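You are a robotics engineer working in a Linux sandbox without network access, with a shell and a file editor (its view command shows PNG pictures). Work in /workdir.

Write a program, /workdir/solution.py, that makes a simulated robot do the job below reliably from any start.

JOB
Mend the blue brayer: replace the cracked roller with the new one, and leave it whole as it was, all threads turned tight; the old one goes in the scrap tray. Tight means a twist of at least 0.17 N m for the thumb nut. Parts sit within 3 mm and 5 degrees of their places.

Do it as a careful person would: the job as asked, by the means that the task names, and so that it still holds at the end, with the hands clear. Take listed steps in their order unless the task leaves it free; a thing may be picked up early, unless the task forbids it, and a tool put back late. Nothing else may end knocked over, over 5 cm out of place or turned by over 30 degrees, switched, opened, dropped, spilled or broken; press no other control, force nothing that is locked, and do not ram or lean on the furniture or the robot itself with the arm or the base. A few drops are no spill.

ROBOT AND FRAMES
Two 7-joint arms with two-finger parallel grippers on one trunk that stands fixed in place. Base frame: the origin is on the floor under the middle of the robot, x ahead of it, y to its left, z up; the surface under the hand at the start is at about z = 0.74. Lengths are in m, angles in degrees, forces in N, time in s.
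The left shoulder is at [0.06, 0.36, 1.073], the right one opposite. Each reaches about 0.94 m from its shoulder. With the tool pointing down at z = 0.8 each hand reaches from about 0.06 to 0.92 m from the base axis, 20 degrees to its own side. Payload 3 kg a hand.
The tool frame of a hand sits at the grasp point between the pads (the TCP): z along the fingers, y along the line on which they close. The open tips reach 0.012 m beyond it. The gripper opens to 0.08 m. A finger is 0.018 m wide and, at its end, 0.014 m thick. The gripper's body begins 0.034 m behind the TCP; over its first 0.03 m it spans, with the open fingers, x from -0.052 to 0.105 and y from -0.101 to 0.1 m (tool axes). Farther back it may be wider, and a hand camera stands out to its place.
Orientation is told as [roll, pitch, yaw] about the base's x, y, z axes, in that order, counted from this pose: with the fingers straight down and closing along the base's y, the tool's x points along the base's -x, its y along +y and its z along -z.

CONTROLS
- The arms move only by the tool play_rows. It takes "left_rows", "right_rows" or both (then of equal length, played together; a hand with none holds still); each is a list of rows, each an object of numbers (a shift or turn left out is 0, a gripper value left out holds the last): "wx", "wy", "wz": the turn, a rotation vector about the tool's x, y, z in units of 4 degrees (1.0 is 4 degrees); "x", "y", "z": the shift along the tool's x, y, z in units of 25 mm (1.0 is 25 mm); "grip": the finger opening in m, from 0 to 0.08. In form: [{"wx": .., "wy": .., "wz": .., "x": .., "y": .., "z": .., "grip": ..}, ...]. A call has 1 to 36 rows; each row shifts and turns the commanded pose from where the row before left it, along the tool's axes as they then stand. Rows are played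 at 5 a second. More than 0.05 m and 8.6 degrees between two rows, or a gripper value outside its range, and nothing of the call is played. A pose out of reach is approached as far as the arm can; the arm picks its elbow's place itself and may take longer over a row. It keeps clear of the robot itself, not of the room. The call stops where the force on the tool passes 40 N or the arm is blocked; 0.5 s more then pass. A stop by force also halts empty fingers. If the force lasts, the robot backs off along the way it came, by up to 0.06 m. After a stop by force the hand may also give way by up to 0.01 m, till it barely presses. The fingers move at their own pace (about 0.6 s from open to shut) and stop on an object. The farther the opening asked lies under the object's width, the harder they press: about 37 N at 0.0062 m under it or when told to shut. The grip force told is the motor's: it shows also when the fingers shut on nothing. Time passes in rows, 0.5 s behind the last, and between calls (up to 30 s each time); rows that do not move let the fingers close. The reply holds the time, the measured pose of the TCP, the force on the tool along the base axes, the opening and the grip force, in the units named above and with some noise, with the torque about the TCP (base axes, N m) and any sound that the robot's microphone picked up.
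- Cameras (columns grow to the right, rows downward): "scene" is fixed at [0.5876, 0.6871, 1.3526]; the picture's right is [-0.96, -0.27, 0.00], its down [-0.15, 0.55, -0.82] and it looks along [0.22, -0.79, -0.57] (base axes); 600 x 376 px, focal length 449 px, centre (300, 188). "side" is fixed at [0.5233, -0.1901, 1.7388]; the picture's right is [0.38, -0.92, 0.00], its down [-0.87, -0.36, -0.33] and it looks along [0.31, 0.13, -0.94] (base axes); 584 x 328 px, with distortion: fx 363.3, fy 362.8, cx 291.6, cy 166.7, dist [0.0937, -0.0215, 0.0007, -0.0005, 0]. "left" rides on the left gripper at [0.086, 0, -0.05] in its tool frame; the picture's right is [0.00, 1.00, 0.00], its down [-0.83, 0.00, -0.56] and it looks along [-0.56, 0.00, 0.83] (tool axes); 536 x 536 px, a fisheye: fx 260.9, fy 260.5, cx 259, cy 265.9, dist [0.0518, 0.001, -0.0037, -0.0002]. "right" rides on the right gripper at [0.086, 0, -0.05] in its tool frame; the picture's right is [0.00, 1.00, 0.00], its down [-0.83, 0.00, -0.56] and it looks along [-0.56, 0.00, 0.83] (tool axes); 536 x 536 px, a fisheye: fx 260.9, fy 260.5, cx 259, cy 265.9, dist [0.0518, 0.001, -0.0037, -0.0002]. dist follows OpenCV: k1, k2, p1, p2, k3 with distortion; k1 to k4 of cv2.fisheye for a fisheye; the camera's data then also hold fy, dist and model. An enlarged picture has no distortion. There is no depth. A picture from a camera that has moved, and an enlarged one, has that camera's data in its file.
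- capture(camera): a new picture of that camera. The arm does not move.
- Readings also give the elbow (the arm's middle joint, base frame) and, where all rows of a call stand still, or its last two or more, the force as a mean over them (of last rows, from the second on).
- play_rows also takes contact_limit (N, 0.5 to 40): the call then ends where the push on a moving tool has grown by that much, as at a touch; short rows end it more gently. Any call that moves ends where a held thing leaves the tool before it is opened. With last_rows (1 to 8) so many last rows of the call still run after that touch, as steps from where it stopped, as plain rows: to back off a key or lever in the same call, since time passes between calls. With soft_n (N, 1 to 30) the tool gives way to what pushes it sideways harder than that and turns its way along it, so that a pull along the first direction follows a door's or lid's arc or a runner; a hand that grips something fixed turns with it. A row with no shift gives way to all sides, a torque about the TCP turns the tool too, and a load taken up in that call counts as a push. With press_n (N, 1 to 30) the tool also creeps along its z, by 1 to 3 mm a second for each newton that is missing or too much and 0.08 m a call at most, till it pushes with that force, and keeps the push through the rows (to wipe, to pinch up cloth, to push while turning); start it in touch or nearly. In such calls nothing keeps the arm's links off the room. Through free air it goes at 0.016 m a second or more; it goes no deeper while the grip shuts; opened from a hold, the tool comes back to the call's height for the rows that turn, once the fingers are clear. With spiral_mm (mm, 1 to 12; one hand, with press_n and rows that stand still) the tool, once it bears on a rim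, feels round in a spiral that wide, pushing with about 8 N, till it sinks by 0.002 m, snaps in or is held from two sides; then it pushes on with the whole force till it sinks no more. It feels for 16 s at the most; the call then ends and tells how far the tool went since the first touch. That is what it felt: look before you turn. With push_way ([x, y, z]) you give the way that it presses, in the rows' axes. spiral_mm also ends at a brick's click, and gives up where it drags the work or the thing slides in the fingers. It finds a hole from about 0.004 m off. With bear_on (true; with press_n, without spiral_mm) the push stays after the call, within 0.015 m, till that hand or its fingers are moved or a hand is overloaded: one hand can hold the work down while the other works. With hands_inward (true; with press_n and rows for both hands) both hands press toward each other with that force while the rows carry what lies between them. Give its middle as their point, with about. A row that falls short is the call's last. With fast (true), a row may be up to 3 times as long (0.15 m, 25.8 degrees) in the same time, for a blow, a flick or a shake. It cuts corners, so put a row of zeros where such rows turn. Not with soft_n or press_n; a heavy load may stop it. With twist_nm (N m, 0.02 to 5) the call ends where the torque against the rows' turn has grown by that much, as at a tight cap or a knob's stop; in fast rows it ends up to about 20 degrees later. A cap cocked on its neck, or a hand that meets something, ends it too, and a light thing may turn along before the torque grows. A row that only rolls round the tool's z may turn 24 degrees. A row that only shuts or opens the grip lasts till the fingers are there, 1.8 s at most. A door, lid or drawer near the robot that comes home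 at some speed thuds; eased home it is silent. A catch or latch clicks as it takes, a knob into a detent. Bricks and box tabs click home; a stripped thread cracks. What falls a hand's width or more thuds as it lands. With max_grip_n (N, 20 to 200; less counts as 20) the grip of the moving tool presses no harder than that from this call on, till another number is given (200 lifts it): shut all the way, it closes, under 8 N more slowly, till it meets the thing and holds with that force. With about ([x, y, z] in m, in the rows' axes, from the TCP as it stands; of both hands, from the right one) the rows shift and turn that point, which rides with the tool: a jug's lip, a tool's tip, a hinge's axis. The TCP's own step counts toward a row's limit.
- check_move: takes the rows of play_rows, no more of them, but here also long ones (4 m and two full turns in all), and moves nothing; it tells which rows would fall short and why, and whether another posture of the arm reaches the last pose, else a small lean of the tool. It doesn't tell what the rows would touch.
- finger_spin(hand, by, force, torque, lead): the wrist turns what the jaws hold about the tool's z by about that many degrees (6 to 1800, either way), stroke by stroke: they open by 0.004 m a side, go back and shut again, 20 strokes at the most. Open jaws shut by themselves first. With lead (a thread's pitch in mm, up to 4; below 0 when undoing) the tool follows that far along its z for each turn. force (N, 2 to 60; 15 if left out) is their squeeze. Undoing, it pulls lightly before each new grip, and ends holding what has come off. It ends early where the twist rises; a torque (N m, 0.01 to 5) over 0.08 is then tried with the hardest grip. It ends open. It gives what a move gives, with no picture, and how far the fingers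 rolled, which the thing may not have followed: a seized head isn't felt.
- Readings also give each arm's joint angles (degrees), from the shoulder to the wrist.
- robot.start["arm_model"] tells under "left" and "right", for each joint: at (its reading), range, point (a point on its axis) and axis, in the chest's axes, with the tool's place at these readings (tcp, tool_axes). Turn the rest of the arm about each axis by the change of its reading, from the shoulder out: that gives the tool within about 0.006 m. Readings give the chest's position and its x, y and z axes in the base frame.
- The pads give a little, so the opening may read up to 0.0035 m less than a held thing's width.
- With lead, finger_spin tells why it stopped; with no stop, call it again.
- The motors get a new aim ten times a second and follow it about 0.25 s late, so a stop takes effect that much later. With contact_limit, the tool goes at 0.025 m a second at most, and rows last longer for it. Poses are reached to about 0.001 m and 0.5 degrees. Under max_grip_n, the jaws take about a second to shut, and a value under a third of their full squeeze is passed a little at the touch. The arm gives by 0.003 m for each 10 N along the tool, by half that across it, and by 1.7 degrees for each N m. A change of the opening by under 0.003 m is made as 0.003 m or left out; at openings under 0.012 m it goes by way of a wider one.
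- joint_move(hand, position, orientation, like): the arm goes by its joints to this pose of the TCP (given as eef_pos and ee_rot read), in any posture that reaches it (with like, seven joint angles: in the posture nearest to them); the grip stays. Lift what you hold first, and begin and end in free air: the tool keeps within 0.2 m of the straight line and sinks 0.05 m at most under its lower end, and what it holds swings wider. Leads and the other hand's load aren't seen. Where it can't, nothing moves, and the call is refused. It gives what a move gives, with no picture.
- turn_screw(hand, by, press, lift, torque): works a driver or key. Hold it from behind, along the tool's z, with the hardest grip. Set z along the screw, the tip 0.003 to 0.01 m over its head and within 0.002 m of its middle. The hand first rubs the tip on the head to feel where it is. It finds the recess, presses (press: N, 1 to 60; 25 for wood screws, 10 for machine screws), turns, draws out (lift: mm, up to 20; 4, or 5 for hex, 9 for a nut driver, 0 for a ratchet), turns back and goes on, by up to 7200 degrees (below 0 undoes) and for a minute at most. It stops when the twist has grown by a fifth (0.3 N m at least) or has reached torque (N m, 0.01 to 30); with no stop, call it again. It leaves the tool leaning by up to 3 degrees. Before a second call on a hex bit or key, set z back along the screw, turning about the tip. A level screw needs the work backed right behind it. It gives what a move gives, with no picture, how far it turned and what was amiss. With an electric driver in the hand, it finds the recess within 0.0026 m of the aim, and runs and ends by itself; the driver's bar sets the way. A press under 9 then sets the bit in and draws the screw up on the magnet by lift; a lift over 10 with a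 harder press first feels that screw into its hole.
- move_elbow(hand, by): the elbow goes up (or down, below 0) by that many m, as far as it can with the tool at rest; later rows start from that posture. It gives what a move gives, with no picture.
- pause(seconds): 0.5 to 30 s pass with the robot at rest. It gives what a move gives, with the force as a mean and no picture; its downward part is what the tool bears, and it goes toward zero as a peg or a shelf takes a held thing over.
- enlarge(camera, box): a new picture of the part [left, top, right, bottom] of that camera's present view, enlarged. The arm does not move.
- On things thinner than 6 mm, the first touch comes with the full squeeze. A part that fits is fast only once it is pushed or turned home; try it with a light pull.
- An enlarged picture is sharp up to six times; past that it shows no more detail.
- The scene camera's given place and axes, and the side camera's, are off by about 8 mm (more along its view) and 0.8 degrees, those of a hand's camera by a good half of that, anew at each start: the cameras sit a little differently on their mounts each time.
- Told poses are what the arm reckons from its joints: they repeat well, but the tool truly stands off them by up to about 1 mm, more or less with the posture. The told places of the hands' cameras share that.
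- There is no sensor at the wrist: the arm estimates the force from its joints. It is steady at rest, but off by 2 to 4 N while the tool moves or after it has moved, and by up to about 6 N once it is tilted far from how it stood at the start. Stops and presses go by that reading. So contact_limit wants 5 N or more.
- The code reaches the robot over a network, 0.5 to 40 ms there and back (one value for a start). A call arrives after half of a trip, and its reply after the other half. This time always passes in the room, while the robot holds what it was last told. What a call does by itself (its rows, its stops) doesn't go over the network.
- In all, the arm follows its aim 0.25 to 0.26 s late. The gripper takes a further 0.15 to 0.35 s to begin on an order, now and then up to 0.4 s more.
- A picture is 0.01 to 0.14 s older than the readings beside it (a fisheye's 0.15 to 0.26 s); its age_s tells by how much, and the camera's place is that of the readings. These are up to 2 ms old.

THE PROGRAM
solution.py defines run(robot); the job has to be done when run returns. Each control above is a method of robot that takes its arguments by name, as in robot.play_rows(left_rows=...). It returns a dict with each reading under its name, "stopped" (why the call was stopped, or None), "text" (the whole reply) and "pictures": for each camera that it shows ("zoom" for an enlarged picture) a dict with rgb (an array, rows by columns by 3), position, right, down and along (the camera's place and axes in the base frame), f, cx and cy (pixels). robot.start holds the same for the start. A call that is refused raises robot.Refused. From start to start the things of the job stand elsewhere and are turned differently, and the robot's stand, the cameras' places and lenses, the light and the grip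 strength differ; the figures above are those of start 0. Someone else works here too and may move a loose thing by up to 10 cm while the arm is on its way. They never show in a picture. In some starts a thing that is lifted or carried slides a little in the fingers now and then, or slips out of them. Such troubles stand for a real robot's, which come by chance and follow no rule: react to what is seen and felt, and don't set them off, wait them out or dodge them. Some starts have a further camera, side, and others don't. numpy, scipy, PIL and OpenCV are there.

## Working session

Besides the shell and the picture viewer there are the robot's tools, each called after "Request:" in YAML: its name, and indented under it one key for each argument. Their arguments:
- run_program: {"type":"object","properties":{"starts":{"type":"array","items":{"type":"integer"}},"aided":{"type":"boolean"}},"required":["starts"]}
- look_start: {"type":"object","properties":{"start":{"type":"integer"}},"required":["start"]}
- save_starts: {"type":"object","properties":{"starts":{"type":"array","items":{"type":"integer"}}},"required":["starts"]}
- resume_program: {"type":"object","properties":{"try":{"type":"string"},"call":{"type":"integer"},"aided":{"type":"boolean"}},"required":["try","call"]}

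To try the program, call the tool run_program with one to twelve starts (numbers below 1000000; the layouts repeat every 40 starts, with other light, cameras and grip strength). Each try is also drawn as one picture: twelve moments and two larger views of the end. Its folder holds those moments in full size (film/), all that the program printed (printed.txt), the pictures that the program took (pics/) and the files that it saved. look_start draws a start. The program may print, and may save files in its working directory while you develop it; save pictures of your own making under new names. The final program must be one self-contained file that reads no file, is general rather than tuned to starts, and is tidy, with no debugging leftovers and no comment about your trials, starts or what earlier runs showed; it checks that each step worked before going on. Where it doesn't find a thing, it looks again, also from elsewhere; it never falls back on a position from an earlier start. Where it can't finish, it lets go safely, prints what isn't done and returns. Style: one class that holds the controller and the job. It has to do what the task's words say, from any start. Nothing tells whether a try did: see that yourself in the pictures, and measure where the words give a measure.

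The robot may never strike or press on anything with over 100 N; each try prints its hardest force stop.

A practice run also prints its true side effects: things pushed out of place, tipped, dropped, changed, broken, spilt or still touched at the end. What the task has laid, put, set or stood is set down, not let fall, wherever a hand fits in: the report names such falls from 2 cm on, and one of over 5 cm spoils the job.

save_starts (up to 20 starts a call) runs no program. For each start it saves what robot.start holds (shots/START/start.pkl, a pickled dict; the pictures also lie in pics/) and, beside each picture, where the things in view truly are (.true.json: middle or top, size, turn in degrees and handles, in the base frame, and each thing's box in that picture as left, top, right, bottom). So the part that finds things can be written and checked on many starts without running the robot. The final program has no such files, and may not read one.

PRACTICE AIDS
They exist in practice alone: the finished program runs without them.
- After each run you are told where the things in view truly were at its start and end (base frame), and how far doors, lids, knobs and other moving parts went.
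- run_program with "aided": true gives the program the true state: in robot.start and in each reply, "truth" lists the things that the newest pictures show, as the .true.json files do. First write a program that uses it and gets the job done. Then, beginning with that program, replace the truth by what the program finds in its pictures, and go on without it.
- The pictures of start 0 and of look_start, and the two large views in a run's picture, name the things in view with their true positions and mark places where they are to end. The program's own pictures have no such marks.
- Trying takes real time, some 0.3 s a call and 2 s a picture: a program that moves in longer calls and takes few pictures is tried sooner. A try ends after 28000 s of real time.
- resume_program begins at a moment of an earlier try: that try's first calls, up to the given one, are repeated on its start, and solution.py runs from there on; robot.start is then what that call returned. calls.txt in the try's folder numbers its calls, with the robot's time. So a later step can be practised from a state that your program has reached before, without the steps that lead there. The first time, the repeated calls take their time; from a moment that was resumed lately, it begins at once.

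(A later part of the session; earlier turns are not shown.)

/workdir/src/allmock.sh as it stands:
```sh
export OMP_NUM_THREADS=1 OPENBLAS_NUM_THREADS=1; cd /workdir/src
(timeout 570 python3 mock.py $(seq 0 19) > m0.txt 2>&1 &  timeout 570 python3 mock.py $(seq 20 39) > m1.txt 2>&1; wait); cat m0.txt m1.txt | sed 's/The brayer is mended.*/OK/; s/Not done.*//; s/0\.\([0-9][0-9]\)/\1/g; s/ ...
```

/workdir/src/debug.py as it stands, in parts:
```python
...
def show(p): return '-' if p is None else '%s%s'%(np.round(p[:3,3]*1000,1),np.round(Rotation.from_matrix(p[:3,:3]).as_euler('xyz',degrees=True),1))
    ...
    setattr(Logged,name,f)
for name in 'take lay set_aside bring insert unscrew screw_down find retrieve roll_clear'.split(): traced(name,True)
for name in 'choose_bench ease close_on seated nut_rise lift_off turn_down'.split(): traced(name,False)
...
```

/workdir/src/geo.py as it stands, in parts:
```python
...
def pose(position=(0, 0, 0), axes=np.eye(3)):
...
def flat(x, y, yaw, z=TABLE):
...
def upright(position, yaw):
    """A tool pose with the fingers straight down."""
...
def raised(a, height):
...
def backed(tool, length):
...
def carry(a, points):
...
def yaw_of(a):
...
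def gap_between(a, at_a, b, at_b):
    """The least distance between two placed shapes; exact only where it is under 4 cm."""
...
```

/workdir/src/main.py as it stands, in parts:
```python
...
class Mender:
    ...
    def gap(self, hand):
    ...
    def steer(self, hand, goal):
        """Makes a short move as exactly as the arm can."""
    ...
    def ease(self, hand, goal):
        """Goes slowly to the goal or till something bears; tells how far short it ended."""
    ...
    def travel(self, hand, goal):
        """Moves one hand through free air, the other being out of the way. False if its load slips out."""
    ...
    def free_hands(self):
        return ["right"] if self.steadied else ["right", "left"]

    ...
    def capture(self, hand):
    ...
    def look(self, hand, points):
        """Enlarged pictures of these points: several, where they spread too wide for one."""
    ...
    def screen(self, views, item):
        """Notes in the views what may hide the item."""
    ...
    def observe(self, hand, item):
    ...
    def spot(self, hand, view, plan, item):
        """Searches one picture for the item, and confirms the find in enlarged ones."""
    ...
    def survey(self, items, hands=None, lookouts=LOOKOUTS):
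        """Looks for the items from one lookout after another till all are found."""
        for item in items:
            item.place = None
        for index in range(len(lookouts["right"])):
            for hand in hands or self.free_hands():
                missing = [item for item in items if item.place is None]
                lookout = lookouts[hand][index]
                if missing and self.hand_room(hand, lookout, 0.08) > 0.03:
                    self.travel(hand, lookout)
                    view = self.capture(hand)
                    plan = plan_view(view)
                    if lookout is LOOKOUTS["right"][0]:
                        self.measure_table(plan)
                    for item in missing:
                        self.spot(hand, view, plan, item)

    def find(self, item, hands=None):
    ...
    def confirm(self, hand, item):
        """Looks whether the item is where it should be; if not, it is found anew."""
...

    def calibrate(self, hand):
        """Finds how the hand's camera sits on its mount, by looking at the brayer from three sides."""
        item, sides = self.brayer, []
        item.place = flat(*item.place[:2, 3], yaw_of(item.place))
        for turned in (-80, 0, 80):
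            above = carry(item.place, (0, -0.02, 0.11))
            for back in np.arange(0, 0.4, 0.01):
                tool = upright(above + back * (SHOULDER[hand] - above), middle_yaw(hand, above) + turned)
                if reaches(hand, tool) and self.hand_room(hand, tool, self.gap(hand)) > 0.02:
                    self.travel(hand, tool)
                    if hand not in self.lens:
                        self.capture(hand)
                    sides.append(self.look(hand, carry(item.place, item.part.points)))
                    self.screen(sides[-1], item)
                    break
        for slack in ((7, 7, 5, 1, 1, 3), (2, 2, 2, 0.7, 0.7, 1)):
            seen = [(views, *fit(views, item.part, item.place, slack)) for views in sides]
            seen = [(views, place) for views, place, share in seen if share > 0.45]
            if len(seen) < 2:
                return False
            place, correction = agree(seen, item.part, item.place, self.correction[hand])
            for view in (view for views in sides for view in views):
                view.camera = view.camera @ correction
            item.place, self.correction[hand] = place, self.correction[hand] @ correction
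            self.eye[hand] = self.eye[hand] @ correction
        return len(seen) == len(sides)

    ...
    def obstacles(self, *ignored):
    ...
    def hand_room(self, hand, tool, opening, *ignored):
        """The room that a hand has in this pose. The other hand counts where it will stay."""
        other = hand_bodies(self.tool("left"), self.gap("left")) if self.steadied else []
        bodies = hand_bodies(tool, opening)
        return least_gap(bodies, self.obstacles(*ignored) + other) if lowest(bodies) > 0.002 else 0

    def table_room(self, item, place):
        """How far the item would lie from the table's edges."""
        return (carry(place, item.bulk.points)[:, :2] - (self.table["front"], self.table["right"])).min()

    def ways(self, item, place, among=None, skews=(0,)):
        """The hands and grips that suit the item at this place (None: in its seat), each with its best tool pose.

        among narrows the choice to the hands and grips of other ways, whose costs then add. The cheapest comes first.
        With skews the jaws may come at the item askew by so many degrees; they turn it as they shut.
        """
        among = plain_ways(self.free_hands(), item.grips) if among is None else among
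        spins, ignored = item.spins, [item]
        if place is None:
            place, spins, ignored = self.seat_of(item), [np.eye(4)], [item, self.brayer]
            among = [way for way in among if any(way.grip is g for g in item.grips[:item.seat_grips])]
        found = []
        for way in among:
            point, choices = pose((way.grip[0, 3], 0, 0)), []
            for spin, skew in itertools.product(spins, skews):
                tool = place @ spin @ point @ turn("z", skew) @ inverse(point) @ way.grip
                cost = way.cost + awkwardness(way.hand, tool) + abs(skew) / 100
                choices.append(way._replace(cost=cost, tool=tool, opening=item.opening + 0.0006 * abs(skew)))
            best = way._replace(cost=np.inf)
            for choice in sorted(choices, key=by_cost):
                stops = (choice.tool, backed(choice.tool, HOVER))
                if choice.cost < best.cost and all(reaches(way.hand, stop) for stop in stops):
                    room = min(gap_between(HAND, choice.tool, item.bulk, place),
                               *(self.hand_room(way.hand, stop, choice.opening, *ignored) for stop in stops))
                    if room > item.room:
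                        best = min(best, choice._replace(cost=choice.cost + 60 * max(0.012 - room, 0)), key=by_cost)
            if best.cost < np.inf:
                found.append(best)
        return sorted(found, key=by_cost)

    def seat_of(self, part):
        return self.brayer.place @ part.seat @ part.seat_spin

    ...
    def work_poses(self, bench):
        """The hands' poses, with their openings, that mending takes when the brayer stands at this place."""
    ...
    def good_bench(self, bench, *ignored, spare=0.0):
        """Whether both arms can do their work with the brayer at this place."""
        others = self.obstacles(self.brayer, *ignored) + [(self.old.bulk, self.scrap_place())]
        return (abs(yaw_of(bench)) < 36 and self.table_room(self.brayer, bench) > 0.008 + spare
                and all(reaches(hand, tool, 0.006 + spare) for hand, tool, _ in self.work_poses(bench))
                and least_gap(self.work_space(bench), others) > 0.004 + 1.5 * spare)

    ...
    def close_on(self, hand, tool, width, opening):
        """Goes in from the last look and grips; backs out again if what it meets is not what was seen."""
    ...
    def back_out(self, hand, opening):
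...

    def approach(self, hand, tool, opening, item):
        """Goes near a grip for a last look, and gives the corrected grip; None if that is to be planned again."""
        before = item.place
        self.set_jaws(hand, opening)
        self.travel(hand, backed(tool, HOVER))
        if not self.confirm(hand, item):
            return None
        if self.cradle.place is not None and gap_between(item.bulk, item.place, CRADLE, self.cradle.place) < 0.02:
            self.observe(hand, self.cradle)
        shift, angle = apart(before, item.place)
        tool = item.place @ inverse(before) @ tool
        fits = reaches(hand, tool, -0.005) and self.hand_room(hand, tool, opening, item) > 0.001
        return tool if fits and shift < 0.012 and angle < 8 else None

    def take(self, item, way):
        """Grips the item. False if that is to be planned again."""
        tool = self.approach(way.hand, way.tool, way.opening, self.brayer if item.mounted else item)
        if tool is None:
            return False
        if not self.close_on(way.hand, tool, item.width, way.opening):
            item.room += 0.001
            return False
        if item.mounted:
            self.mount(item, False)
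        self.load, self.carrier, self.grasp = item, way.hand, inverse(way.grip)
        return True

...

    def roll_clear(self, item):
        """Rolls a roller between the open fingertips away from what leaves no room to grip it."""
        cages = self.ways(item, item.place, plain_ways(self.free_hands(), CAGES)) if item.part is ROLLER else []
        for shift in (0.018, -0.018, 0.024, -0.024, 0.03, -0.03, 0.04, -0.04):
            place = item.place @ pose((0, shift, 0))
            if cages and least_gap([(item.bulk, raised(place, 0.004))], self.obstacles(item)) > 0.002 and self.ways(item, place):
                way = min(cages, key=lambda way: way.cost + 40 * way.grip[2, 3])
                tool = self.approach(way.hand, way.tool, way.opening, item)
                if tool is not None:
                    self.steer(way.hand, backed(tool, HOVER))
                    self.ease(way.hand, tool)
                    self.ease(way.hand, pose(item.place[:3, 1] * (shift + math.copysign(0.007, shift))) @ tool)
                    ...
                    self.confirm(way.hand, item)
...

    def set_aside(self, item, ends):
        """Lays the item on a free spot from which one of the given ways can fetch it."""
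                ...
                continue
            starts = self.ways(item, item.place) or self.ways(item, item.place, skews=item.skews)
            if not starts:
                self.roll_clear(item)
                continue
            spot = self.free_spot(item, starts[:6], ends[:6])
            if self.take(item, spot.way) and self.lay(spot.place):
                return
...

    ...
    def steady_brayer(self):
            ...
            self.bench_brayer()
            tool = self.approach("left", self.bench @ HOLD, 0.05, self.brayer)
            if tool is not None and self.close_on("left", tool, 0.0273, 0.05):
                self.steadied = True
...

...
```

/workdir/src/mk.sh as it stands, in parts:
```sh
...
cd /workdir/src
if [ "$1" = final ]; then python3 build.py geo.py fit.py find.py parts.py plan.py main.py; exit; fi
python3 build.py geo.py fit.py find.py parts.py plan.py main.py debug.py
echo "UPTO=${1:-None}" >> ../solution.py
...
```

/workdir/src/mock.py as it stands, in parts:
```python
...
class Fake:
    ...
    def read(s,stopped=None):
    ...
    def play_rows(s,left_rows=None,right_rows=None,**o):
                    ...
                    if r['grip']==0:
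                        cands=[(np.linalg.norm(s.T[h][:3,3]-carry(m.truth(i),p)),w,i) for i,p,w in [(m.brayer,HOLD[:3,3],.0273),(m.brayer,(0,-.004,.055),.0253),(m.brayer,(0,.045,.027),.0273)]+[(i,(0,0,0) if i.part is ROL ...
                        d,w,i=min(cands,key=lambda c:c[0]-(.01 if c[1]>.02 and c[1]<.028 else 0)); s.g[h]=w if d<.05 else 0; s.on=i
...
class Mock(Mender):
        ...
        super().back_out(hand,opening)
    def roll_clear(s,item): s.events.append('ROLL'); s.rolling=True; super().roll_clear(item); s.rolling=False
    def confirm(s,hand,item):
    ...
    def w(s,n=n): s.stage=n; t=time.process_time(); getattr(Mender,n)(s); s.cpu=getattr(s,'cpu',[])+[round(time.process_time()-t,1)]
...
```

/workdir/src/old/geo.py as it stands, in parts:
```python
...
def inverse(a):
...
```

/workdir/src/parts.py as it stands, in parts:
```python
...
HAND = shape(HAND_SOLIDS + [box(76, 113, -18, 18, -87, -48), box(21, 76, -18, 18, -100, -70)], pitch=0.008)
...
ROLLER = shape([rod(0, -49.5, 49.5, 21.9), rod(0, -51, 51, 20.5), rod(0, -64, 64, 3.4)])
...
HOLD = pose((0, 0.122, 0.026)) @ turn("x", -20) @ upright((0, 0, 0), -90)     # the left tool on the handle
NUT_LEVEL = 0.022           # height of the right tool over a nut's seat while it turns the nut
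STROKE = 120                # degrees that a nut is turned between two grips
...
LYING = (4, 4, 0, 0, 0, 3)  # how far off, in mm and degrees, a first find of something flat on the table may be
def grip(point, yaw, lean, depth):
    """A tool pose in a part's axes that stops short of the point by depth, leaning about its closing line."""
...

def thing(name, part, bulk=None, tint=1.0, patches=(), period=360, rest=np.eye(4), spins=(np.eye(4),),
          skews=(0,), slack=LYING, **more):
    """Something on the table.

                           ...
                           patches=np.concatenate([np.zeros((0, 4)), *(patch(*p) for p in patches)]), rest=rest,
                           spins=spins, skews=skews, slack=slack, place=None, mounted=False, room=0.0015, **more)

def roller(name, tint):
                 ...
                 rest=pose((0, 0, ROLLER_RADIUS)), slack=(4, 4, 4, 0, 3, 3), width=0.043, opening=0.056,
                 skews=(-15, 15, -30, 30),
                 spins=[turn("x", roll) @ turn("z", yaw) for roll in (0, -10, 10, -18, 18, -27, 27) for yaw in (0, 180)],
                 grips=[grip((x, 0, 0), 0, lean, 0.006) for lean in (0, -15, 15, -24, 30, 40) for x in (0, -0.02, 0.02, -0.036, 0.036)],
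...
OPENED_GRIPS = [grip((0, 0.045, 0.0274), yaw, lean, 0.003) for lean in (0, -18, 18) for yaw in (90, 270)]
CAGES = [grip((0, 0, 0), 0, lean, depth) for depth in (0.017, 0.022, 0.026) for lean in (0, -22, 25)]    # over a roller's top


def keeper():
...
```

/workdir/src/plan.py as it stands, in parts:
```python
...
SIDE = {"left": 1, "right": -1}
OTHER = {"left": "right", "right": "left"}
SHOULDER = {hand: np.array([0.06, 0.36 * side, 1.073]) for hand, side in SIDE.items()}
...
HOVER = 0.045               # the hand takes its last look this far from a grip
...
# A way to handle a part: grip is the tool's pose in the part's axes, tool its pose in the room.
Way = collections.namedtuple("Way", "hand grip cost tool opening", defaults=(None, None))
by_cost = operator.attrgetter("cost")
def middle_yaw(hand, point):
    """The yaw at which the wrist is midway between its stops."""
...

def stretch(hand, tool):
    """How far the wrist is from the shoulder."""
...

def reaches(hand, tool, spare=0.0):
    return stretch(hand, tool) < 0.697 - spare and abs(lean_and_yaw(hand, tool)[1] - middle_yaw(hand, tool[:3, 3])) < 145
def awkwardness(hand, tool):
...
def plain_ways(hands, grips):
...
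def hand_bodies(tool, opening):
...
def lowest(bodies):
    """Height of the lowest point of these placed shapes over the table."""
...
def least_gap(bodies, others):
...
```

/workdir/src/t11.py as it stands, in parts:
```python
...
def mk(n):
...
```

View /workdir/view/a.png

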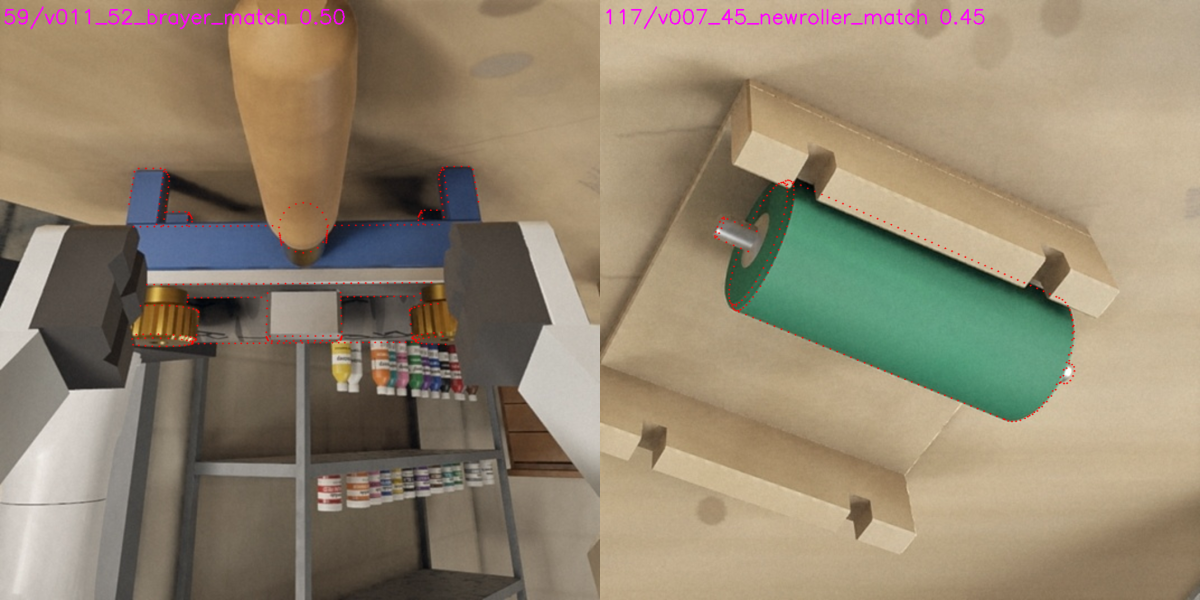

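```bash
cd /workdir/src; cp main.py old/main_026.py; cp parts.py old/parts_026.py; cp plan.py old/plan_026.py; cat > ed.py <<'E'
import sys
def sub(f,a,b,n=1):
    s=open(f).read()
    if s.count(a)!=n: print('MISMATCH',f,s.count(a),a[:70]); return
    open(f,'w').write(s.replace(a,b))
def between(f,start,end,new):
    s=open(f).read(); i=s.index(start); j=s.index(end,i); open(f,'w').write(s[:i]+new+s[j:])
E
python3 - <<'E'
from ed import *
between('plan.py','def stretch(','def reaches(','''def wrist(hand, tool):
    """Where the forearm ends."""
    bend = backed(tool, 0.207)[:3, 3]
    across = SHOULDER[hand] - bend - ((SHOULDER[hand] - bend) @ tool[:3, 2]) * tool[:3, 2]
    return bend + 0.088 * across / np.linalg.norm(across)


def stretch(hand, tool):
    return math.dist(SHOULDER[hand], wrist(hand, tool))


def arms_apart(tools):
    """Whether, seen from above, each forearm stays as far from the other hand as the robot demands."""
    for hand in SIDE:
        forearm = np.linspace(wrist(hand, tools[hand]), SHOULDER[hand], 20)
        if np.linalg.norm((forearm - backed(tools[OTHER[hand]], 0.16)[:3, 3])[:, :2], axis=1).min() < 0.19:
            return False
    return True


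''')
sub('plan.py','Way = collections.namedtuple("Way", "hand grip cost tool opening", defaults=(None, None))','Way = collections.namedtuple("Way", "hand grip cost tool", defaults=(None,))')
sub('parts.py','''spins=(np.eye(4),),
          skews=(0,), slack=LYING, **more):''','''spins=(np.eye(4),),
          slack=LYING, **more):''')
sub('parts.py','spins=spins, skews=skews, slack=slack','spins=spins, slack=slack')
sub('parts.py','                 skews=(-15, 15, -30, 30),\n','')
sub('parts.py','''# over a roller's top
''','''# over a roller's top
AXLE_GRIPS = [grip((0.068, 0, 0.004), 0, lean, 0) for lean in (30, 40, 48)]
''')
sub('parts.py','''NUT_LEVEL = ''','''HOLD_LOOK = upright((0, 0.09, 0.105), -90)                                    # and where it looks before that
NUT_LEVEL = ''')
f='main.py'
sub(f,'''                    for item in missing:
                        self.spot(hand, view, plan, item)
''','''                    found = [item for item in missing if self.spot(hand, view, plan, item)]
                    for item in found[:-1]:         # what was found later may hide a part of these
                        self.observe(hand, item)
''')
sub(f,'''        return ["right"] if self.steadied else ["right", "left"]''','''        return [self.carrier] if self.load else ["right"] if self.steadied else ["right", "left"]''')
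sub(f,'''        other = hand_bodies(self.tool("left"), self.gap("left")) if self.steadied else []
        bodies = hand_bodies(tool, opening)
        return least_gap(bodies, self.obstacles(*ignored) + other) if lowest(bodies) > 0.002 else 0
''','''        bodies = hand_bodies(tool, opening)
        if lowest(bodies) < 0.002 or self.steadied and not arms_apart({"left": self.tool("left"), "right": tool}, -0.008):
            return 0
        other = hand_bodies(self.tool("left"), self.gap("left")) if self.steadied else []
        return least_gap(bodies, self.obstacles(*ignored) + other)
''')
sub('plan.py','def arms_apart(tools):','def arms_apart(tools, spare):')
sub('plan.py','.min() < 0.19:','.min() < 0.19 + spare:')
between(f,'    def ways(self','    def seat_of','''    def ways(self, item, place, among=None, opening=None):
        """The hands and grips that suit the item at this place (None: in its seat), each with its best tool pose.

        among narrows the choice to the hands and grips of other ways, whose costs then add. The cheapest comes first.
        """
        among = plain_ways(self.free_hands(), item.grips) if among is None else among
        spins, ignored = item.spins, [item]
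        if place is None:
            place, spins, ignored = self.seat_of(item), [np.eye(4)], [item, self.brayer]
            among = [way for way in among if any(way.grip is g for g in item.grips[:item.seat_grips])]
        found = []
        for way in among:
            tools = [place @ spin @ way.grip for spin in spins]
            choices = [way._replace(cost=way.cost + awkwardness(way.hand, tool), tool=tool) for tool in tools]
            best = way._replace(cost=np.inf)
            for choice in sorted(choices, key=by_cost):
                stops = (choice.tool, backed(choice.tool, HOVER))
                if choice.cost < best.cost and all(reaches(way.hand, stop) for stop in stops):
                    room = min(gap_between(HAND, choice.tool, item.bulk, place),
                               *(self.hand_room(way.hand, stop, opening or item.opening, *ignored) for stop in stops))
                    if room > item.room:
                        best = min(best, choice._replace(cost=choice.cost + 60 * max(0.012 - room, 0)), key=by_cost)
            if best.cost < np.inf:
                found.append(best)
        return sorted(found, key=by_cost)

''')
sub(f,'''                and all(reaches(hand, tool, 0.006 + spare) for hand, tool, _ in self.work_poses(bench))
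''','''                and all(reaches(hand, tool, 0.006 + spare) for hand, tool, _ in poses)
                and all(arms_apart({"left": poses[0][1], "right": tool}, spare) for _, tool, _ in poses[1:])
''')
sub(f,'''        return (abs(yaw_of(bench)) < 36''','''        poses = self.work_poses(bench)
        return (abs(yaw_of(bench)) < 36''')
sub(f,'''    def approach(self, hand, tool, opening, item):''','''    def approach(self, hand, tool, opening, item, lookout=None):''')
sub(f,'''        self.travel(hand, backed(tool, HOVER))
        if not self.confirm''','''        self.travel(hand, backed(tool, HOVER) if lookout is None else lookout)
        if not self.confirm''')
sub(f,'''way.tool, way.opening, self.brayer if item.mounted''','''way.tool, item.opening, self.brayer if item.mounted''')
sub(f,'''item.width, way.opening):''','''item.width, item.opening):''')
between(f,'    def roll_clear(','    def set_aside','''    def roll(self, item, way, shift):
        """Rolls a roller along the table between the open fingertips."""
        tool = self.approach(way.hand, way.tool, item.opening, item)
        if tool is not None:
            self.steer(way.hand, backed(tool, HOVER))
            self.ease(way.hand, tool)
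            self.ease(way.hand, pose(shift * (1 + 0.007 / np.linalg.norm(shift))) @ tool)
            self.back_out(way.hand, item.opening)
        return tool is not None

    def drag(self, item, way, shift):
        """Draws a roller along the table by its axle's end."""
        tool = self.approach(way.hand, way.tool, AXLE_OPENING, item)
        if tool is None or not self.close_on(way.hand, tool, 0.006, AXLE_OPENING):
            return False
        self.ease(way.hand, pose(shift) @ tool)
        self.back_out(way.hand, AXLE_OPENING)
        return True

    def shift_clear(self, item):
        """Moves a roller that no hand can grip, for want of room or reach, to where one can."""
        moves = []
        if item.part is ROLLER:
            cages = self.ways(item, item.place, plain_ways(self.free_hands(), CAGES))
            for way in sorted(cages, key=lambda way: way.cost + 40 * way.grip[2, 3])[:1]:
                moves += [(self.roll, way, side * length * item.place[:3, 1])
                          for length in (0.018, 0.024, 0.03, 0.04) for side in (1, -1)]
            for way in self.ways(item, item.place, plain_ways(self.free_hands(), AXLE_GRIPS), AXLE_OPENING)[:1]:
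                outward = item.place[:3, 0] * np.sign((inverse(item.place) @ way.tool)[0, 3])
                moves += [(self.drag, way, length * outward) for length in (0.05, 0.04, 0.03, 0.07, 0.09)]
        for move, way, shift in moves:
            swept = [(item.bulk, raised(pose(t * shift) @ item.place, 0.004)) for t in (0.5, 1)]
            end = pose(shift) @ item.place
            if (least_gap(swept, self.obstacles(item)) > 0.002 and self.table_room(item, end) > 0.01 and self.ways(item, end)
                    and self.hand_room(way.hand, pose(shift) @ way.tool, AXLE_OPENING, item) > 0):
                if move(item, way, shift):
                    item.place = pose(shift) @ item.place
                    self.confirm(way.hand, item)
                return True
        return False

''')
sub(f,'''            starts = self.ways(item, item.place) or self.ways(item, item.place, skews=item.skews)
            if not starts:
                self.roll_clear(item)
                continue
''','''            starts = self.ways(item, item.place)
            if not starts:
                if not self.shift_clear(item):
                    self.look_closely(item)
                continue
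''')
sub(f,'''0.05, self.brayer)
            if tool is not None and self.close_on("left"''','''0.05, self.brayer, self.bench @ HOLD_LOOK)
            if tool is not None and self.close_on("left"''')
between(f,'    def calibrate(self','        for slack in ((7','''    def go_over(self, hand, point, turned):
        """Takes the hand as near as it gets to a pose over the point, turned so far from its wrist's middle."""
        above = point + (0, 0, 0.11)
        for back in np.arange(0, 0.4, 0.01):
            tool = upright(above + back * (SHOULDER[hand] - above), middle_yaw(hand, above) + turned)
            if reaches(hand, tool) and self.hand_room(hand, tool, self.gap(hand)) > 0.02:
                return self.travel(hand, tool)
        return False

    def look_closely(self, item):
        """Measures an item's place anew from close by."""
        hand = min(self.free_hands(), key=lambda hand: math.dist(SHOULDER[hand], item.place[:3, 3]))
        if self.go_over(hand, item.place[:3, 3], 0):
            self.confirm(hand, item)

    def calibrate(self, hand):
        """Finds how the hand's camera sits on its mount, by looking at the brayer from three sides."""
        item, sides = self.brayer, []
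        item.place = flat(*item.place[:2, 3], yaw_of(item.place))
        for turned in (-80, 0, 80):
            if self.go_over(hand, carry(item.place, (0, -0.02, 0)), turned):
                if hand not in self.lens:
                    self.capture(hand)
                sides.append(self.look(hand, carry(item.place, item.part.points)))
                self.screen(sides[-1], item)
''')
sub('parts.py','''AXLE_GRIPS = ''','''AXLE_OPENING = 0.02
AXLE_GRIPS = ''')
sub('debug.py','retrieve roll_clear','retrieve shift_clear roll drag look_closely')
sub('mock.py',"def roll_clear(s,item): s.events.append('ROLL'); s.rolling=True; super().roll_clear(item); s.rolling=False","def shift_clear(s,item): s.events.append('SHIFT'); s.rolling=True; r=super().shift_clear(item); s.rolling=False; return r\n    def drag(s,item,way,shift): s.events.append('DRAG%s'%np.round(shift,3)); return super().drag(item,way,shift)")
sub('mock.py',"for i in m.parts]]","for i in m.parts]+[(m.new,(x,0,0),.0068) for x in (-.07,.07)]]")
E
bash allmock.sh; cat m.txt | cut -c1-210
```

```text
== 0 B(78,-12,-17) N(94,-28,-37) 62 Stopped: the new roller would not be set aside. SHIFT SHIFT SHIFT SHIFT SHIFT SHIFT | t 59 cpu [0.1]
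== 1 B(66,10,-29) N(69,-12,13) 52 OK r:bra(63,08,10) r:nea(57,-08,29) r:far(57,-14,29) r:kee(63,-30,0) l:cra(71,35,3) r:bra(66,10,-30) | t 755 cpu [0.1, 2.9, 0.6, 0.5, 0.0]
== 2 B(63,-17,-5) N(82,-10,105) 52 OK r:new(77,-26,-29) r:bra(63,-17,-10) r:nea(59,-36,0) r:far(59,-42,-30) r:kee(67,-52,0) r:cra(59,00,89) l:cra(71,15,3) r:bra(63,-17,-5) | t 797 cpu [0.1, 7.9, 3.9, 0.5, 0.0]
== 3 B(76,-06,-53) N(81,-37,105) 62 OK r:bra(72,-07,9) r:nea(67,-21,29) r:far(75,-27,-30) r:kee(73,-51,0) r:cra(67,15,90) l:cra(81,20,-177) r:bra(76,-06,-54) | t 787 cpu [0.1, 2.3, 6.7, 0.6, 0.0]
== 4 B(71,-15,4) N(75,-28,-21) 52 OK r:bra(65,-16,-19) r:nea(57,-34,0) r:far(59,-40,-30) r:kee(69,-52,0) r:cra(59,-02,89) l:cra(71,15,3) r:bra(71,-15,4) | t 781 cpu [0.1, 4.6, 3.1, 0.6, 0.0]
== 5 B(73,-00,-23) N(69,-17,162) 57 OK r:bra(67,02,20) r:nea(62,-22,29) r:far(64,-28,-30) r:kee(68,-42,0) r:cra(66,10,30) l:cra(76,25,2) r:bra(73,-00,-22) | t 781 cpu [0.1, 3.7, 7.6, 0.5, 0.0]
== 6 B(62,-15,1) N(78,-20,-131) 52 OK l:bra(62,-15,-10) r:nea(57,-35,0) r:far(59,-41,-30) r:kee(69,-47,0) r:cra(61,07,-29) l:cra(71,20,2) l:bra(62,-15,1) | t 771 cpu [0.1, 3.0, 3.2, 0.5, 0.0]
== 7 B(78,-05,9) N(86,-26,60) 57 OK r:bra(73,-08,-10) r:nea(62,-16,30) r:far(72,-28,0) r:kee(62,-32,90) r:cra(64,04,89) l:cra(76,25,3) r:bra(78,-05,8) | t 779 cpu [0.1, 2.0, 2.1, 0.5, 0.0]
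== 8 B(77,02,46) N(77,-23,119) 52 OK l:bra(67,02,19) r:nea(57,-04,29) r:far(65,-12,90) r:kee(61,-18,0) r:cra(57,06,89) l:cra(71,25,3) l:bra(77,02,46) | t 766 cpu [0.1, 2.5, 7.8, 0.6, 0.0]
== 9 B(71,-15,-59) N(79,-39,0) 57 OK r:bra(70,-17,-9) r:nea(62,-28,30) r:far(76,-30,89) r:kee(72,-54,0) r:cra(64,-02,89) l:cra(76,15,3) r:bra(71,-15,-59) | t 775 cpu [0.1, 2.9, 2.1, 0.6, 0.0]
== 10 B(69,-09,48) N(71,-28,15) 52 OK r:bra(63,-09,10) r:nea(57,-22,29) r:far(73,-18,119) r:kee(67,-50,0) r:cra(71,00,-60) l:cra(71,15,3) r:bra(69,-09,48) | t 775 cpu [0.1, 4.8, 5.1, 0.6, 0.0]
== 11 B(69,-11,40) N(84,09,-111) 52 OK l:new(57,-20,-90) r:bra(70,-11,0) r:nea(59,-32,-30) r:far(73,-40,0) r:kee(63,-44,0) r:cra(59,-02,89) l:cra(71,25,3) r:bra(69,-11,41) | t 816 cpu [0.1, 5.7, 2.6, 0.6, 0.0]
== 12 B(71,-09,-19) N(83,-22,-4) 57 OK r:bra(68,-09,9) r:nea(62,-21,29) r:far(64,-27,-30) r:kee(70,-47,0) r:cra(62,13,89) l:cra(76,20,3) r:bra(71,-09,-19) | t 777 cpu [0.1, 3.0, 4.8, 0.6, 0.0]
== 13 B(72,01,-27) N(71,-30,98) 52 OK SHIFT r:new(75,-40,0) r:bra(67,01,20) r:nea(57,-04,0) r:far(65,-12,59) r:kee(57,-24,89) r:cra(57,08,90) l:cra(71,25,3) r:bra(72,01,-27) | t 809 cpu [0.1, 5.3, 8.4, 0.6, 0.0
== 14 B(75,-01,-7) N(57,-08,89) 52 OK r:bra(71,-04,0) r:nea(59,-21,-30) r:far(59,-27,29) r:kee(71,-37,0) r:cra(61,07,89) l:cra(71,30,3) r:bra(75,-01,-7) | t 783 cpu [0.1, 3.3, 2.3, 0.6, 0.0]
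== 15 B(74,-03,0) N(77,-17,-161) 52 OK r:bra(67,01,20) r:nea(57,-04,0) r:far(63,-12,90) r:kee(61,-18,29) r:cra(57,08,89) l:cra(71,25,3) r:bra(74,-03,0) | t 772 cpu [0.1, 3.6, 7.8, 0.6, 0.0]
== 16 B(75,05,-64) N(76,-11,0) 57 OK l:bra(69,02,-10) r:nea(64,-17,29) r:far(64,-23,29) r:kee(74,-29,0) l:cra(76,30,2) l:bra(75,05,-64) | t 748 cpu [0.1, 9.4, 0.5, 0.5, 0.0]
== 17 B(69,-01,-15) N(64,-16,-38) 57 OK r:bra(68,01,9) r:nea(62,-24,29) r:far(74,-18,0) r:kee(70,-42,0) r:cra(62,22,89) l:cra(76,25,3) r:bra(69,-01,-15) | t 779 cpu [0.1, 2.9, 7.3, 0.5, 0.0]
== 18 B(70,-19,6) N(88,-07,52) 62 OK SHIFT r:new(73,-47,0) r:bra(70,-19,0) r:nea(67,-39,-30) r:far(73,-55,-60) r:kee(81,-49,59) r:cra(69,05,89) l:cra(81,20,2) r:bra(70,-19,6) | t 820 cpu [0.1, 4.9, 1.9, 0.5, 0.
== 19 B(64,-00,-34) N(80,-24,-33) 52 OK r:bra(64,00,20) r:nea(59,-13,30) r:far(69,-19,0) r:kee(57,-25,89) r:cra(57,21,89) l:cra(71,30,3) r:bra(64,-00,-34) | t 781 cpu [0.1, 2.7, 5.2, 0.5, 0.0]
== 20 B(78,-13,31) N(90,-33,160) 62 OK r:new(73,-41,-60) r:bra(75,-15,0) r:nea(67,-25,29) r:far(67,-45,29) r:kee(73,-51,0) r:cra(67,-01,89) l:cra(81,20,2) r:bra(78,-13,31) | t 803 cpu [0.1, 3.9, 2.0, 0.4, 0.0] 
== 21 B(79,11,42) N(77,-06,161) 62 OK r:new(73,-32,0) l:bra(70,-02,0) r:nea(69,-22,-30) r:far(67,-40,29) r:kee(65,-20,89) r:cra(67,20,89) l:cra(81,35,2) l:bra(79,11,41) | t 799 cpu [0.1, 5.5, 4.1, 0.6, 0.0]
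== 22 B(74,-01,31) N(65,-21,-89) 57 OK r:bra(68,00,9) r:nea(64,-32,30) r:far(74,-18,0) r:kee(70,-42,0) r:cra(62,22,90) l:cra(76,25,3) r:bra(74,-01,31) | t 785 cpu [0.1, 3.6, 6.2, 0.5, 0.0]
== 23 B(64,-14,-34) N(87,-15,92) 52 OK r:new(75,-47,0) r:bra(64,-14,-19) r:nea(59,-33,0) r:far(75,-21,-59) r:kee(61,-51,0) r:cra(59,01,89) l:cra(71,20,3) r:bra(64,-14,-34) | t 800 cpu [0.1, 5.8, 2.4, 0.5, 0.0]
== 24 B(66,-16,-29) N(60,-29,-8) 52 OK r:bra(70,-17,0) r:nea(59,-40,29) r:far(77,-28,89) r:kee(73,-52,0) r:cra(59,-06,89) l:cra(71,15,3) r:bra(66,-16,-30) | t 777 cpu [0.1, 4.8, 2.1, 0.6, 0.0]
== 25 B(73,-10,-22) N(58,-27,-74) 52 OK r:bra(72,-17,0) r:nea(59,-40,-30) r:far(73,-50,0) r:kee(63,-54,0) r:cra(59,-10,89) l:cra(71,15,3) r:bra(73,-10,-21) | t 786 cpu [0.1, 4.9, 2.0, 0.5, 0.0] {'reach open_bra
== 26 B(73,-18,19) N(86,-21,-91) 57 Stopped: the new roller would not be set aside. | t 110 cpu [0.1]
== 27 B(70,-02,-38) N(62,-18,15) 52 OK r:bra(67,01,19) r:nea(57,-04,0) r:far(59,-10,90) r:kee(67,-42,0) r:cra(57,08,89) l:cra(71,25,3) r:bra(70,-02,-37) | t 776 cpu [0.1, 3.3, 9.4, 0.6, 0.0]
== 28 B(76,01,5) N(78,-13,3) 57 OK l:bra(68,-02,-10) r:nea(62,-21,0) r:far(64,-27,-30) r:kee(68,-37,0) l:cra(76,30,2) l:bra(76,01,4) | t 747 cpu [0.1, 2.8, 0.5, 0.6, 0.0]
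== 29 B(69,-02,1) N(82,09,-96) 57 Stopped: the new roller would not be set aside. | t 106 cpu [0.1]
== 30 B(73,-10,-21) N(74,-23,179) 57 OK r:bra(69,-12,-19) r:nea(64,-31,0) r:far(64,-37,-30) r:kee(72,-47,0) r:cra(64,03,89) l:cra(76,20,3) r:bra(73,-10,-20) | t 778 cpu [0.1, 3.4, 2.1, 0.7, 0.0]
== 31 B(75,-23,10) N(76,-34,1) 52 OK r:bra(67,-23,-9) r:nea(57,-32,29) r:far(63,-42,0) r:kee(67,-52,0) r:cra(63,-04,29) l:cra(71,15,3) r:bra(75,-23,11) | t 777 cpu [0.1, 2.9, 2.1, 0.6, 0.0] {'reach open_brayerl
== 32 B(66,-08,-13) N(77,-27,-9) 52 OK r:nea(57,-18,29) r:far(65,-28,0) r:kee(73,-18,0) r:cra(59,06,89) l:cra(71,25,3) | t 732 cpu [0.1, 2.5, 2.2, 0.5, 0.0]
== 33 B(73,-10,25) N(80,-31,123) 57 OK r:bra(72,-10,-9) r:nea(64,-20,29) r:far(68,-30,0) r:kee(68,-42,0) r:cra(64,04,89) l:cra(76,25,3) r:bra(73,-10,24) | t 779 cpu [0.1, 2.2, 1.7, 0.6, 0.0]
== 34 B(66,-00,10) N(64,-35,71) 52 OK SHIFT r:new(63,-46,0) l:bra(65,00,19) r:nea(57,-10,29) r:far(63,-14,59) r:kee(73,-18,0) r:cra(57,20,89) l:cra(71,25,2) l:bra(66,-00,11) | t 791 cpu [0.1, 4.3, 10.8, 0.5, 0.
== 35 B(76,-03,42) N(68,-19,171) 57 OK r:bra(65,00,19) r:nea(62,-25,30) r:far(64,-31,-30) r:kee(68,-47,0) r:cra(74,05,119) l:cra(76,20,3) r:bra(76,-03,41) | t 785 cpu [0.1, 4.6, 9.5, 0.5, 0.0]
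== 36 B(77,-05,37) N(68,-21,-9) 57 OK r:bra(65,00,20) r:nea(62,-27,29) r:far(62,-13,89) r:kee(68,-47,0) r:cra(70,-13,-29) l:cra(76,20,3) r:bra(77,-05,37) | t 779 cpu [0.1, 4.7, 10.5, 0.5, 0.0]
== 37 B(69,07,-9) N(81,-14,63) 57 OK SHIFT r:new(74,-28,0) r:bra(66,04,9) r:nea(62,-10,60) r:far(70,-16,29) r:kee(68,-34,0) l:cra(76,35,2) r:bra(69,07,-9) | t 780 cpu [0.1, 2.9, 0.5, 0.4, 0.0]
== 38 B(67,02,-40) N(72,-20,78) 52 OK r:bra(62,03,9) r:nea(57,-10,60) r:far(59,-16,59) r:kee(63,-32,0) l:cra(71,25,3) r:new(75,-40,59) r:bra(67,02,-39) | t 766 cpu [0.1, 3.4, 0.7, 3.2, 0.0]
== 39 B(75,05,-9) N(80,-33,48) 57 OK l:bra(68,01,10) r:nea(64,-11,59) r:far(64,-17,29) r:kee(64,-37,90) r:cra(72,-13,89) l:cra(76,30,3) l:bra(75,05,-8) | t 773 cpu [0.1, 2.2, 7.2, 0.5, 0.0]
```

```bash
cd /workdir/src; python3 - <<'E'
from ed import *
sub('mock.py',"for x in (-.07,.07)]]","for x in (-.07,.07) if s.g[h]==AXLE_OPENING]]")
E
export OMP_NUM_THREADS=1 OPENBLAS_NUM_THREADS=1; python3 mock.py 26 29 | cut -c1-250 & cat > t21.py <<'E'
from t11 import *
m=mk(0); it=m.new
print(show(it.place),show(m.cradle.place))
print('cages',[show(w.tool) for w in m.ways(it,it.place,plain_ways(['right'],CAGES))])
print('axle',[show(w.tool) for w in m.ways(it,it.place,plain_ways(['right'],AXLE_GRIPS),AXLE_OPENING)])
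for g in AXLE_GRIPS:
    for sp in it.spins[::2]:
        t=it.place@sp@g
        print(show(t),'%.3f %.3f'%(stretch('right',t),stretch('right',backed(t,HOVER))),round(1000*gap_between(HAND,t,it.bulk,it.place)),round(1000*lowest(hand_bodies(t,.02))),round(1000*least_gap(hand_bodies(t,.02),m.obstacles(it))))
for l in (.02,.03,.04,.05,.07):
    e=it.place@pose((l,0,0)); print(l,len(m.ways(it,e)),least_gap([(it.bulk,raised(e,.004))],m.obstacles(it)))
E
python3 t21.py; wait
```

```text
[ 940. -281.  762.] mm  rpy [  0.   0. -37.] [ 810. -340.  740.] mm  rpy [0. 0. 0.]
cages []
axle ['[ 885.27 -240.63  765.94] mm  rpy [-168.49  -29.5   -42.73]']
[ 994.31 -321.92  766.  ] mm  rpy [180. -30. 143.] 0.942 0.957 27 10 40
[ 994.73 -321.37  765.94] mm  rpy [-168.49  -29.5   137.27] 0.963 0.983 27 6 36
[ 993.89 -322.48  765.94] mm  rpy [168.49 -29.5  148.73] 0.922 0.933 27 6 40
[ 995.05 -320.94  765.8 ] mm  rpy [-159.43  -28.39  132.88] 0.982 1.005 27 4 33
[ 993.56 -322.91  765.8 ] mm  rpy [159.43 -28.39 153.12] 0.908 0.917 27 4 40
[ 995.4  -320.47  765.56] mm  rpy [-149.53  -26.46  128.31] 1.004 1.030 27 -3 32
[ 993.21 -323.37  765.56] mm  rpy [149.53 -26.46 157.69] 0.895 0.901 27 -3 40
[ 994.31 -321.92  766.  ] mm  rpy [180. -40. 143.] 0.973 0.994 31 10 40
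[ 994.73 -321.37  765.94] mm  rpy [-167.04  -39.27  134.71] 0.992 1.017 31 6 40
[ 993.89 -322.48  765.94] mm  rpy [167.04 -39.27 151.29] 0.955 0.973 31 6 40
[ 995.05 -320.94  765.8 ] mm  rpy [-157.02  -37.69  128.46] 1.009 1.036 31 4 37
[ 993.56 -322.91  765.8 ] mm  rpy [157.02 -37.69 157.54] 0.942 0.958 31 4 40
[ 995.4  -320.47  765.56] mm  rpy [-146.37  -34.94  122.15] 1.029 1.059 31 -8 38
[ 993.21 -323.37  765.56] mm  rpy [146.37 -34.94 163.85] 0.930 0.943 31 -8 40
[ 994.31 -321.92  766.  ] mm  rpy [180. -48. 143.] 0.997 1.022 35 10 40
[ 994.73 -321.37  765.94] mm  rpy [-165.24  -47.04  132.08] 1.015 1.042 35 6 40
[ 993.89 -322.48  765.94] mm  rpy [165.24 -47.04 153.92] 0.981 1.003 35 6 40
[ 995.05 -320.94  765.8 ] mm  rpy [-154.1   -44.97  124.06] 1.030 1.060 35 2 40
[ 993.56 -322.91  765.8 ] mm  rpy [154.1  -44.97 161.94] 0.970 0.990 35 2 40
[ 995.4  -320.47  765.56] mm  rpy [-142.71  -41.46  116.24] 1.048 1.080 35 -13 40
[ 993.21 -323.37  765.56] mm  rpy [142.71 -41.46 169.76] 0.959 0.978 35 -13 40
0.02 0 0.027978070995963757
0.03 0 0.036029242734154976
0.04 0 0.04
0.05 0 0.04
0.07 0 0.04
== 26 B(0.73,-0.18,19) N(0.86,-0.21,-91) front 0.57 The brayer is mended and the cracked roller lies in the scrap tray.
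    r:new(0.72,-0.52,0) r:bra(0.68,-0.18,-9) r:nea(0.64,-0.38,0) r:far(0.64,-0.44,-30) r:kee(0.78,-0.24,90) r:cra(0.64,0.00,89) l:cra(0.76,0.15,3) r:bra(0.73,-0.18,18) | t 803 calls 332 cpu [0.1, 5.4, 2.5, 0.6, 0.0] {}
== 29 B(0.69,-0.02,1) N(0.82,0.09,-96) front 0.57 The brayer is mended and the cracked roller lies in the scrap tray.
    l:new(0.62,-0.18,-89) l:bra(0.68,-0.02,9) r:nea(0.64,-0.30,-30) r:far(0.64,-0.36,29) r:kee(0.74,-0.42,0) r:cra(0.62,0.20,90) l:cra(0.76,0.25,2) l:bra(0.69,-0.02,0) | t 798 calls 331 cpu [0.1, 5.2, 8.0, 0.5, 0.0] {}
```

```bash
cd /workdir/src; export OMP_NUM_THREADS=1 OPENBLAS_NUM_THREADS=1; cat > t21.py <<'E'
from t11 import *
m=mk(0); it=m.new
W=m.ways(it,it.place,plain_ways(['right'],AXLE_GRIPS),AXLE_OPENING); w=W[0]
for l in (.01,.02,.03,.04,.05,.07):
    e=it.place@pose((-l,0,0)); t=e@inverse(it.place)@w.tool
    print(l,len(m.ways(it,e)),least_gap([(it.bulk,raised(e,.004))],m.obstacles(it)),m.hand_room('right',t,.02,it))
    rows=[]
    for g in it.grips:
        for sp in it.spins:
            t=e@sp@g
            if reaches('right',t) and reaches('right',backed(t,HOVER)): rows.append((round(1000*min(lowest(hand_bodies(t,it.opening)),*[least_gap(hand_bodies(t,it.opening),[(o.bulk,o.place)]) for o in (m.brayer,m.cradle)])),round(1000*lowest(hand_bodies(t,it.opening))),[round(1000*least_gap(hand_bodies(t,it.opening),[(o.bulk,o.place)])) for o in (m.brayer,m.cradle)],show(t)))
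    print(sorted(rows)[-2:])
E
python3 t21.py
```

```text
0.01 0 0.014060169197866079 0.002150197389028611
[(-5, -5, [-3, -5], '[ 900.44 -254.48  767.16] mm  rpy [152.19  13.33 136.06]'), (-5, -5, [40, -5], '[ 900.44 -254.48  767.16] mm  rpy [-152.19  -13.33  -43.94]')]
0.02 0 0.014060169197866134 -0.0020976737054135028
[(-6, -1, [20, -6], '[ 904.12 -255.74  766.37] mm  rpy [-157.02  -37.69  -51.54]'), (-6, -1, [34, -6], '[ 904.69 -256.4   766.94] mm  rpy [-159.43  -28.39  -47.12]')]
0.03 0 0.014060169197866134 -0.007080232606574793
[(-4, -1, [11, -4], '[ 883.93 -240.76  766.94] mm  rpy [-159.43  -28.39  -47.12]'), (-4, 1, [26, -4], '[ 884.97 -241.78  767.51] mm  rpy [-161.41  -14.25  -41.73]')]
0.04 1 0.014060169197866079 -0.010994935577837456
[(1, 11, [1, 2], '[ 876.91 -233.46  767.2 ] mm  rpy [180. -30. -37.]'), (2, 6, [19, 2], '[ 877.46 -235.13  767.71] mm  rpy [-169.65  -14.77  -39.66]')]
0.05 1 0.014060169197866134 -0.0137172124260171
[(1, 1, [16, 9], '[ 869.   -229.74  767.51] mm  rpy [-161.41  -14.25  -41.73]'), (6, 6, [16, 9], '[ 869.47 -229.11  767.71] mm  rpy [-169.65  -14.77  -39.66]')]
0.07 4 0.014060169197866079 -0.014710404260555615
[(6, 6, [7, 10], '[ 853.5  -217.08  767.71] mm  rpy [-169.65  -14.77  -39.66]'), (6, 6, [13, 11], '[ 866.28 -226.71  767.71] mm  rpy [-169.65  -14.77  -39.66]')]
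```

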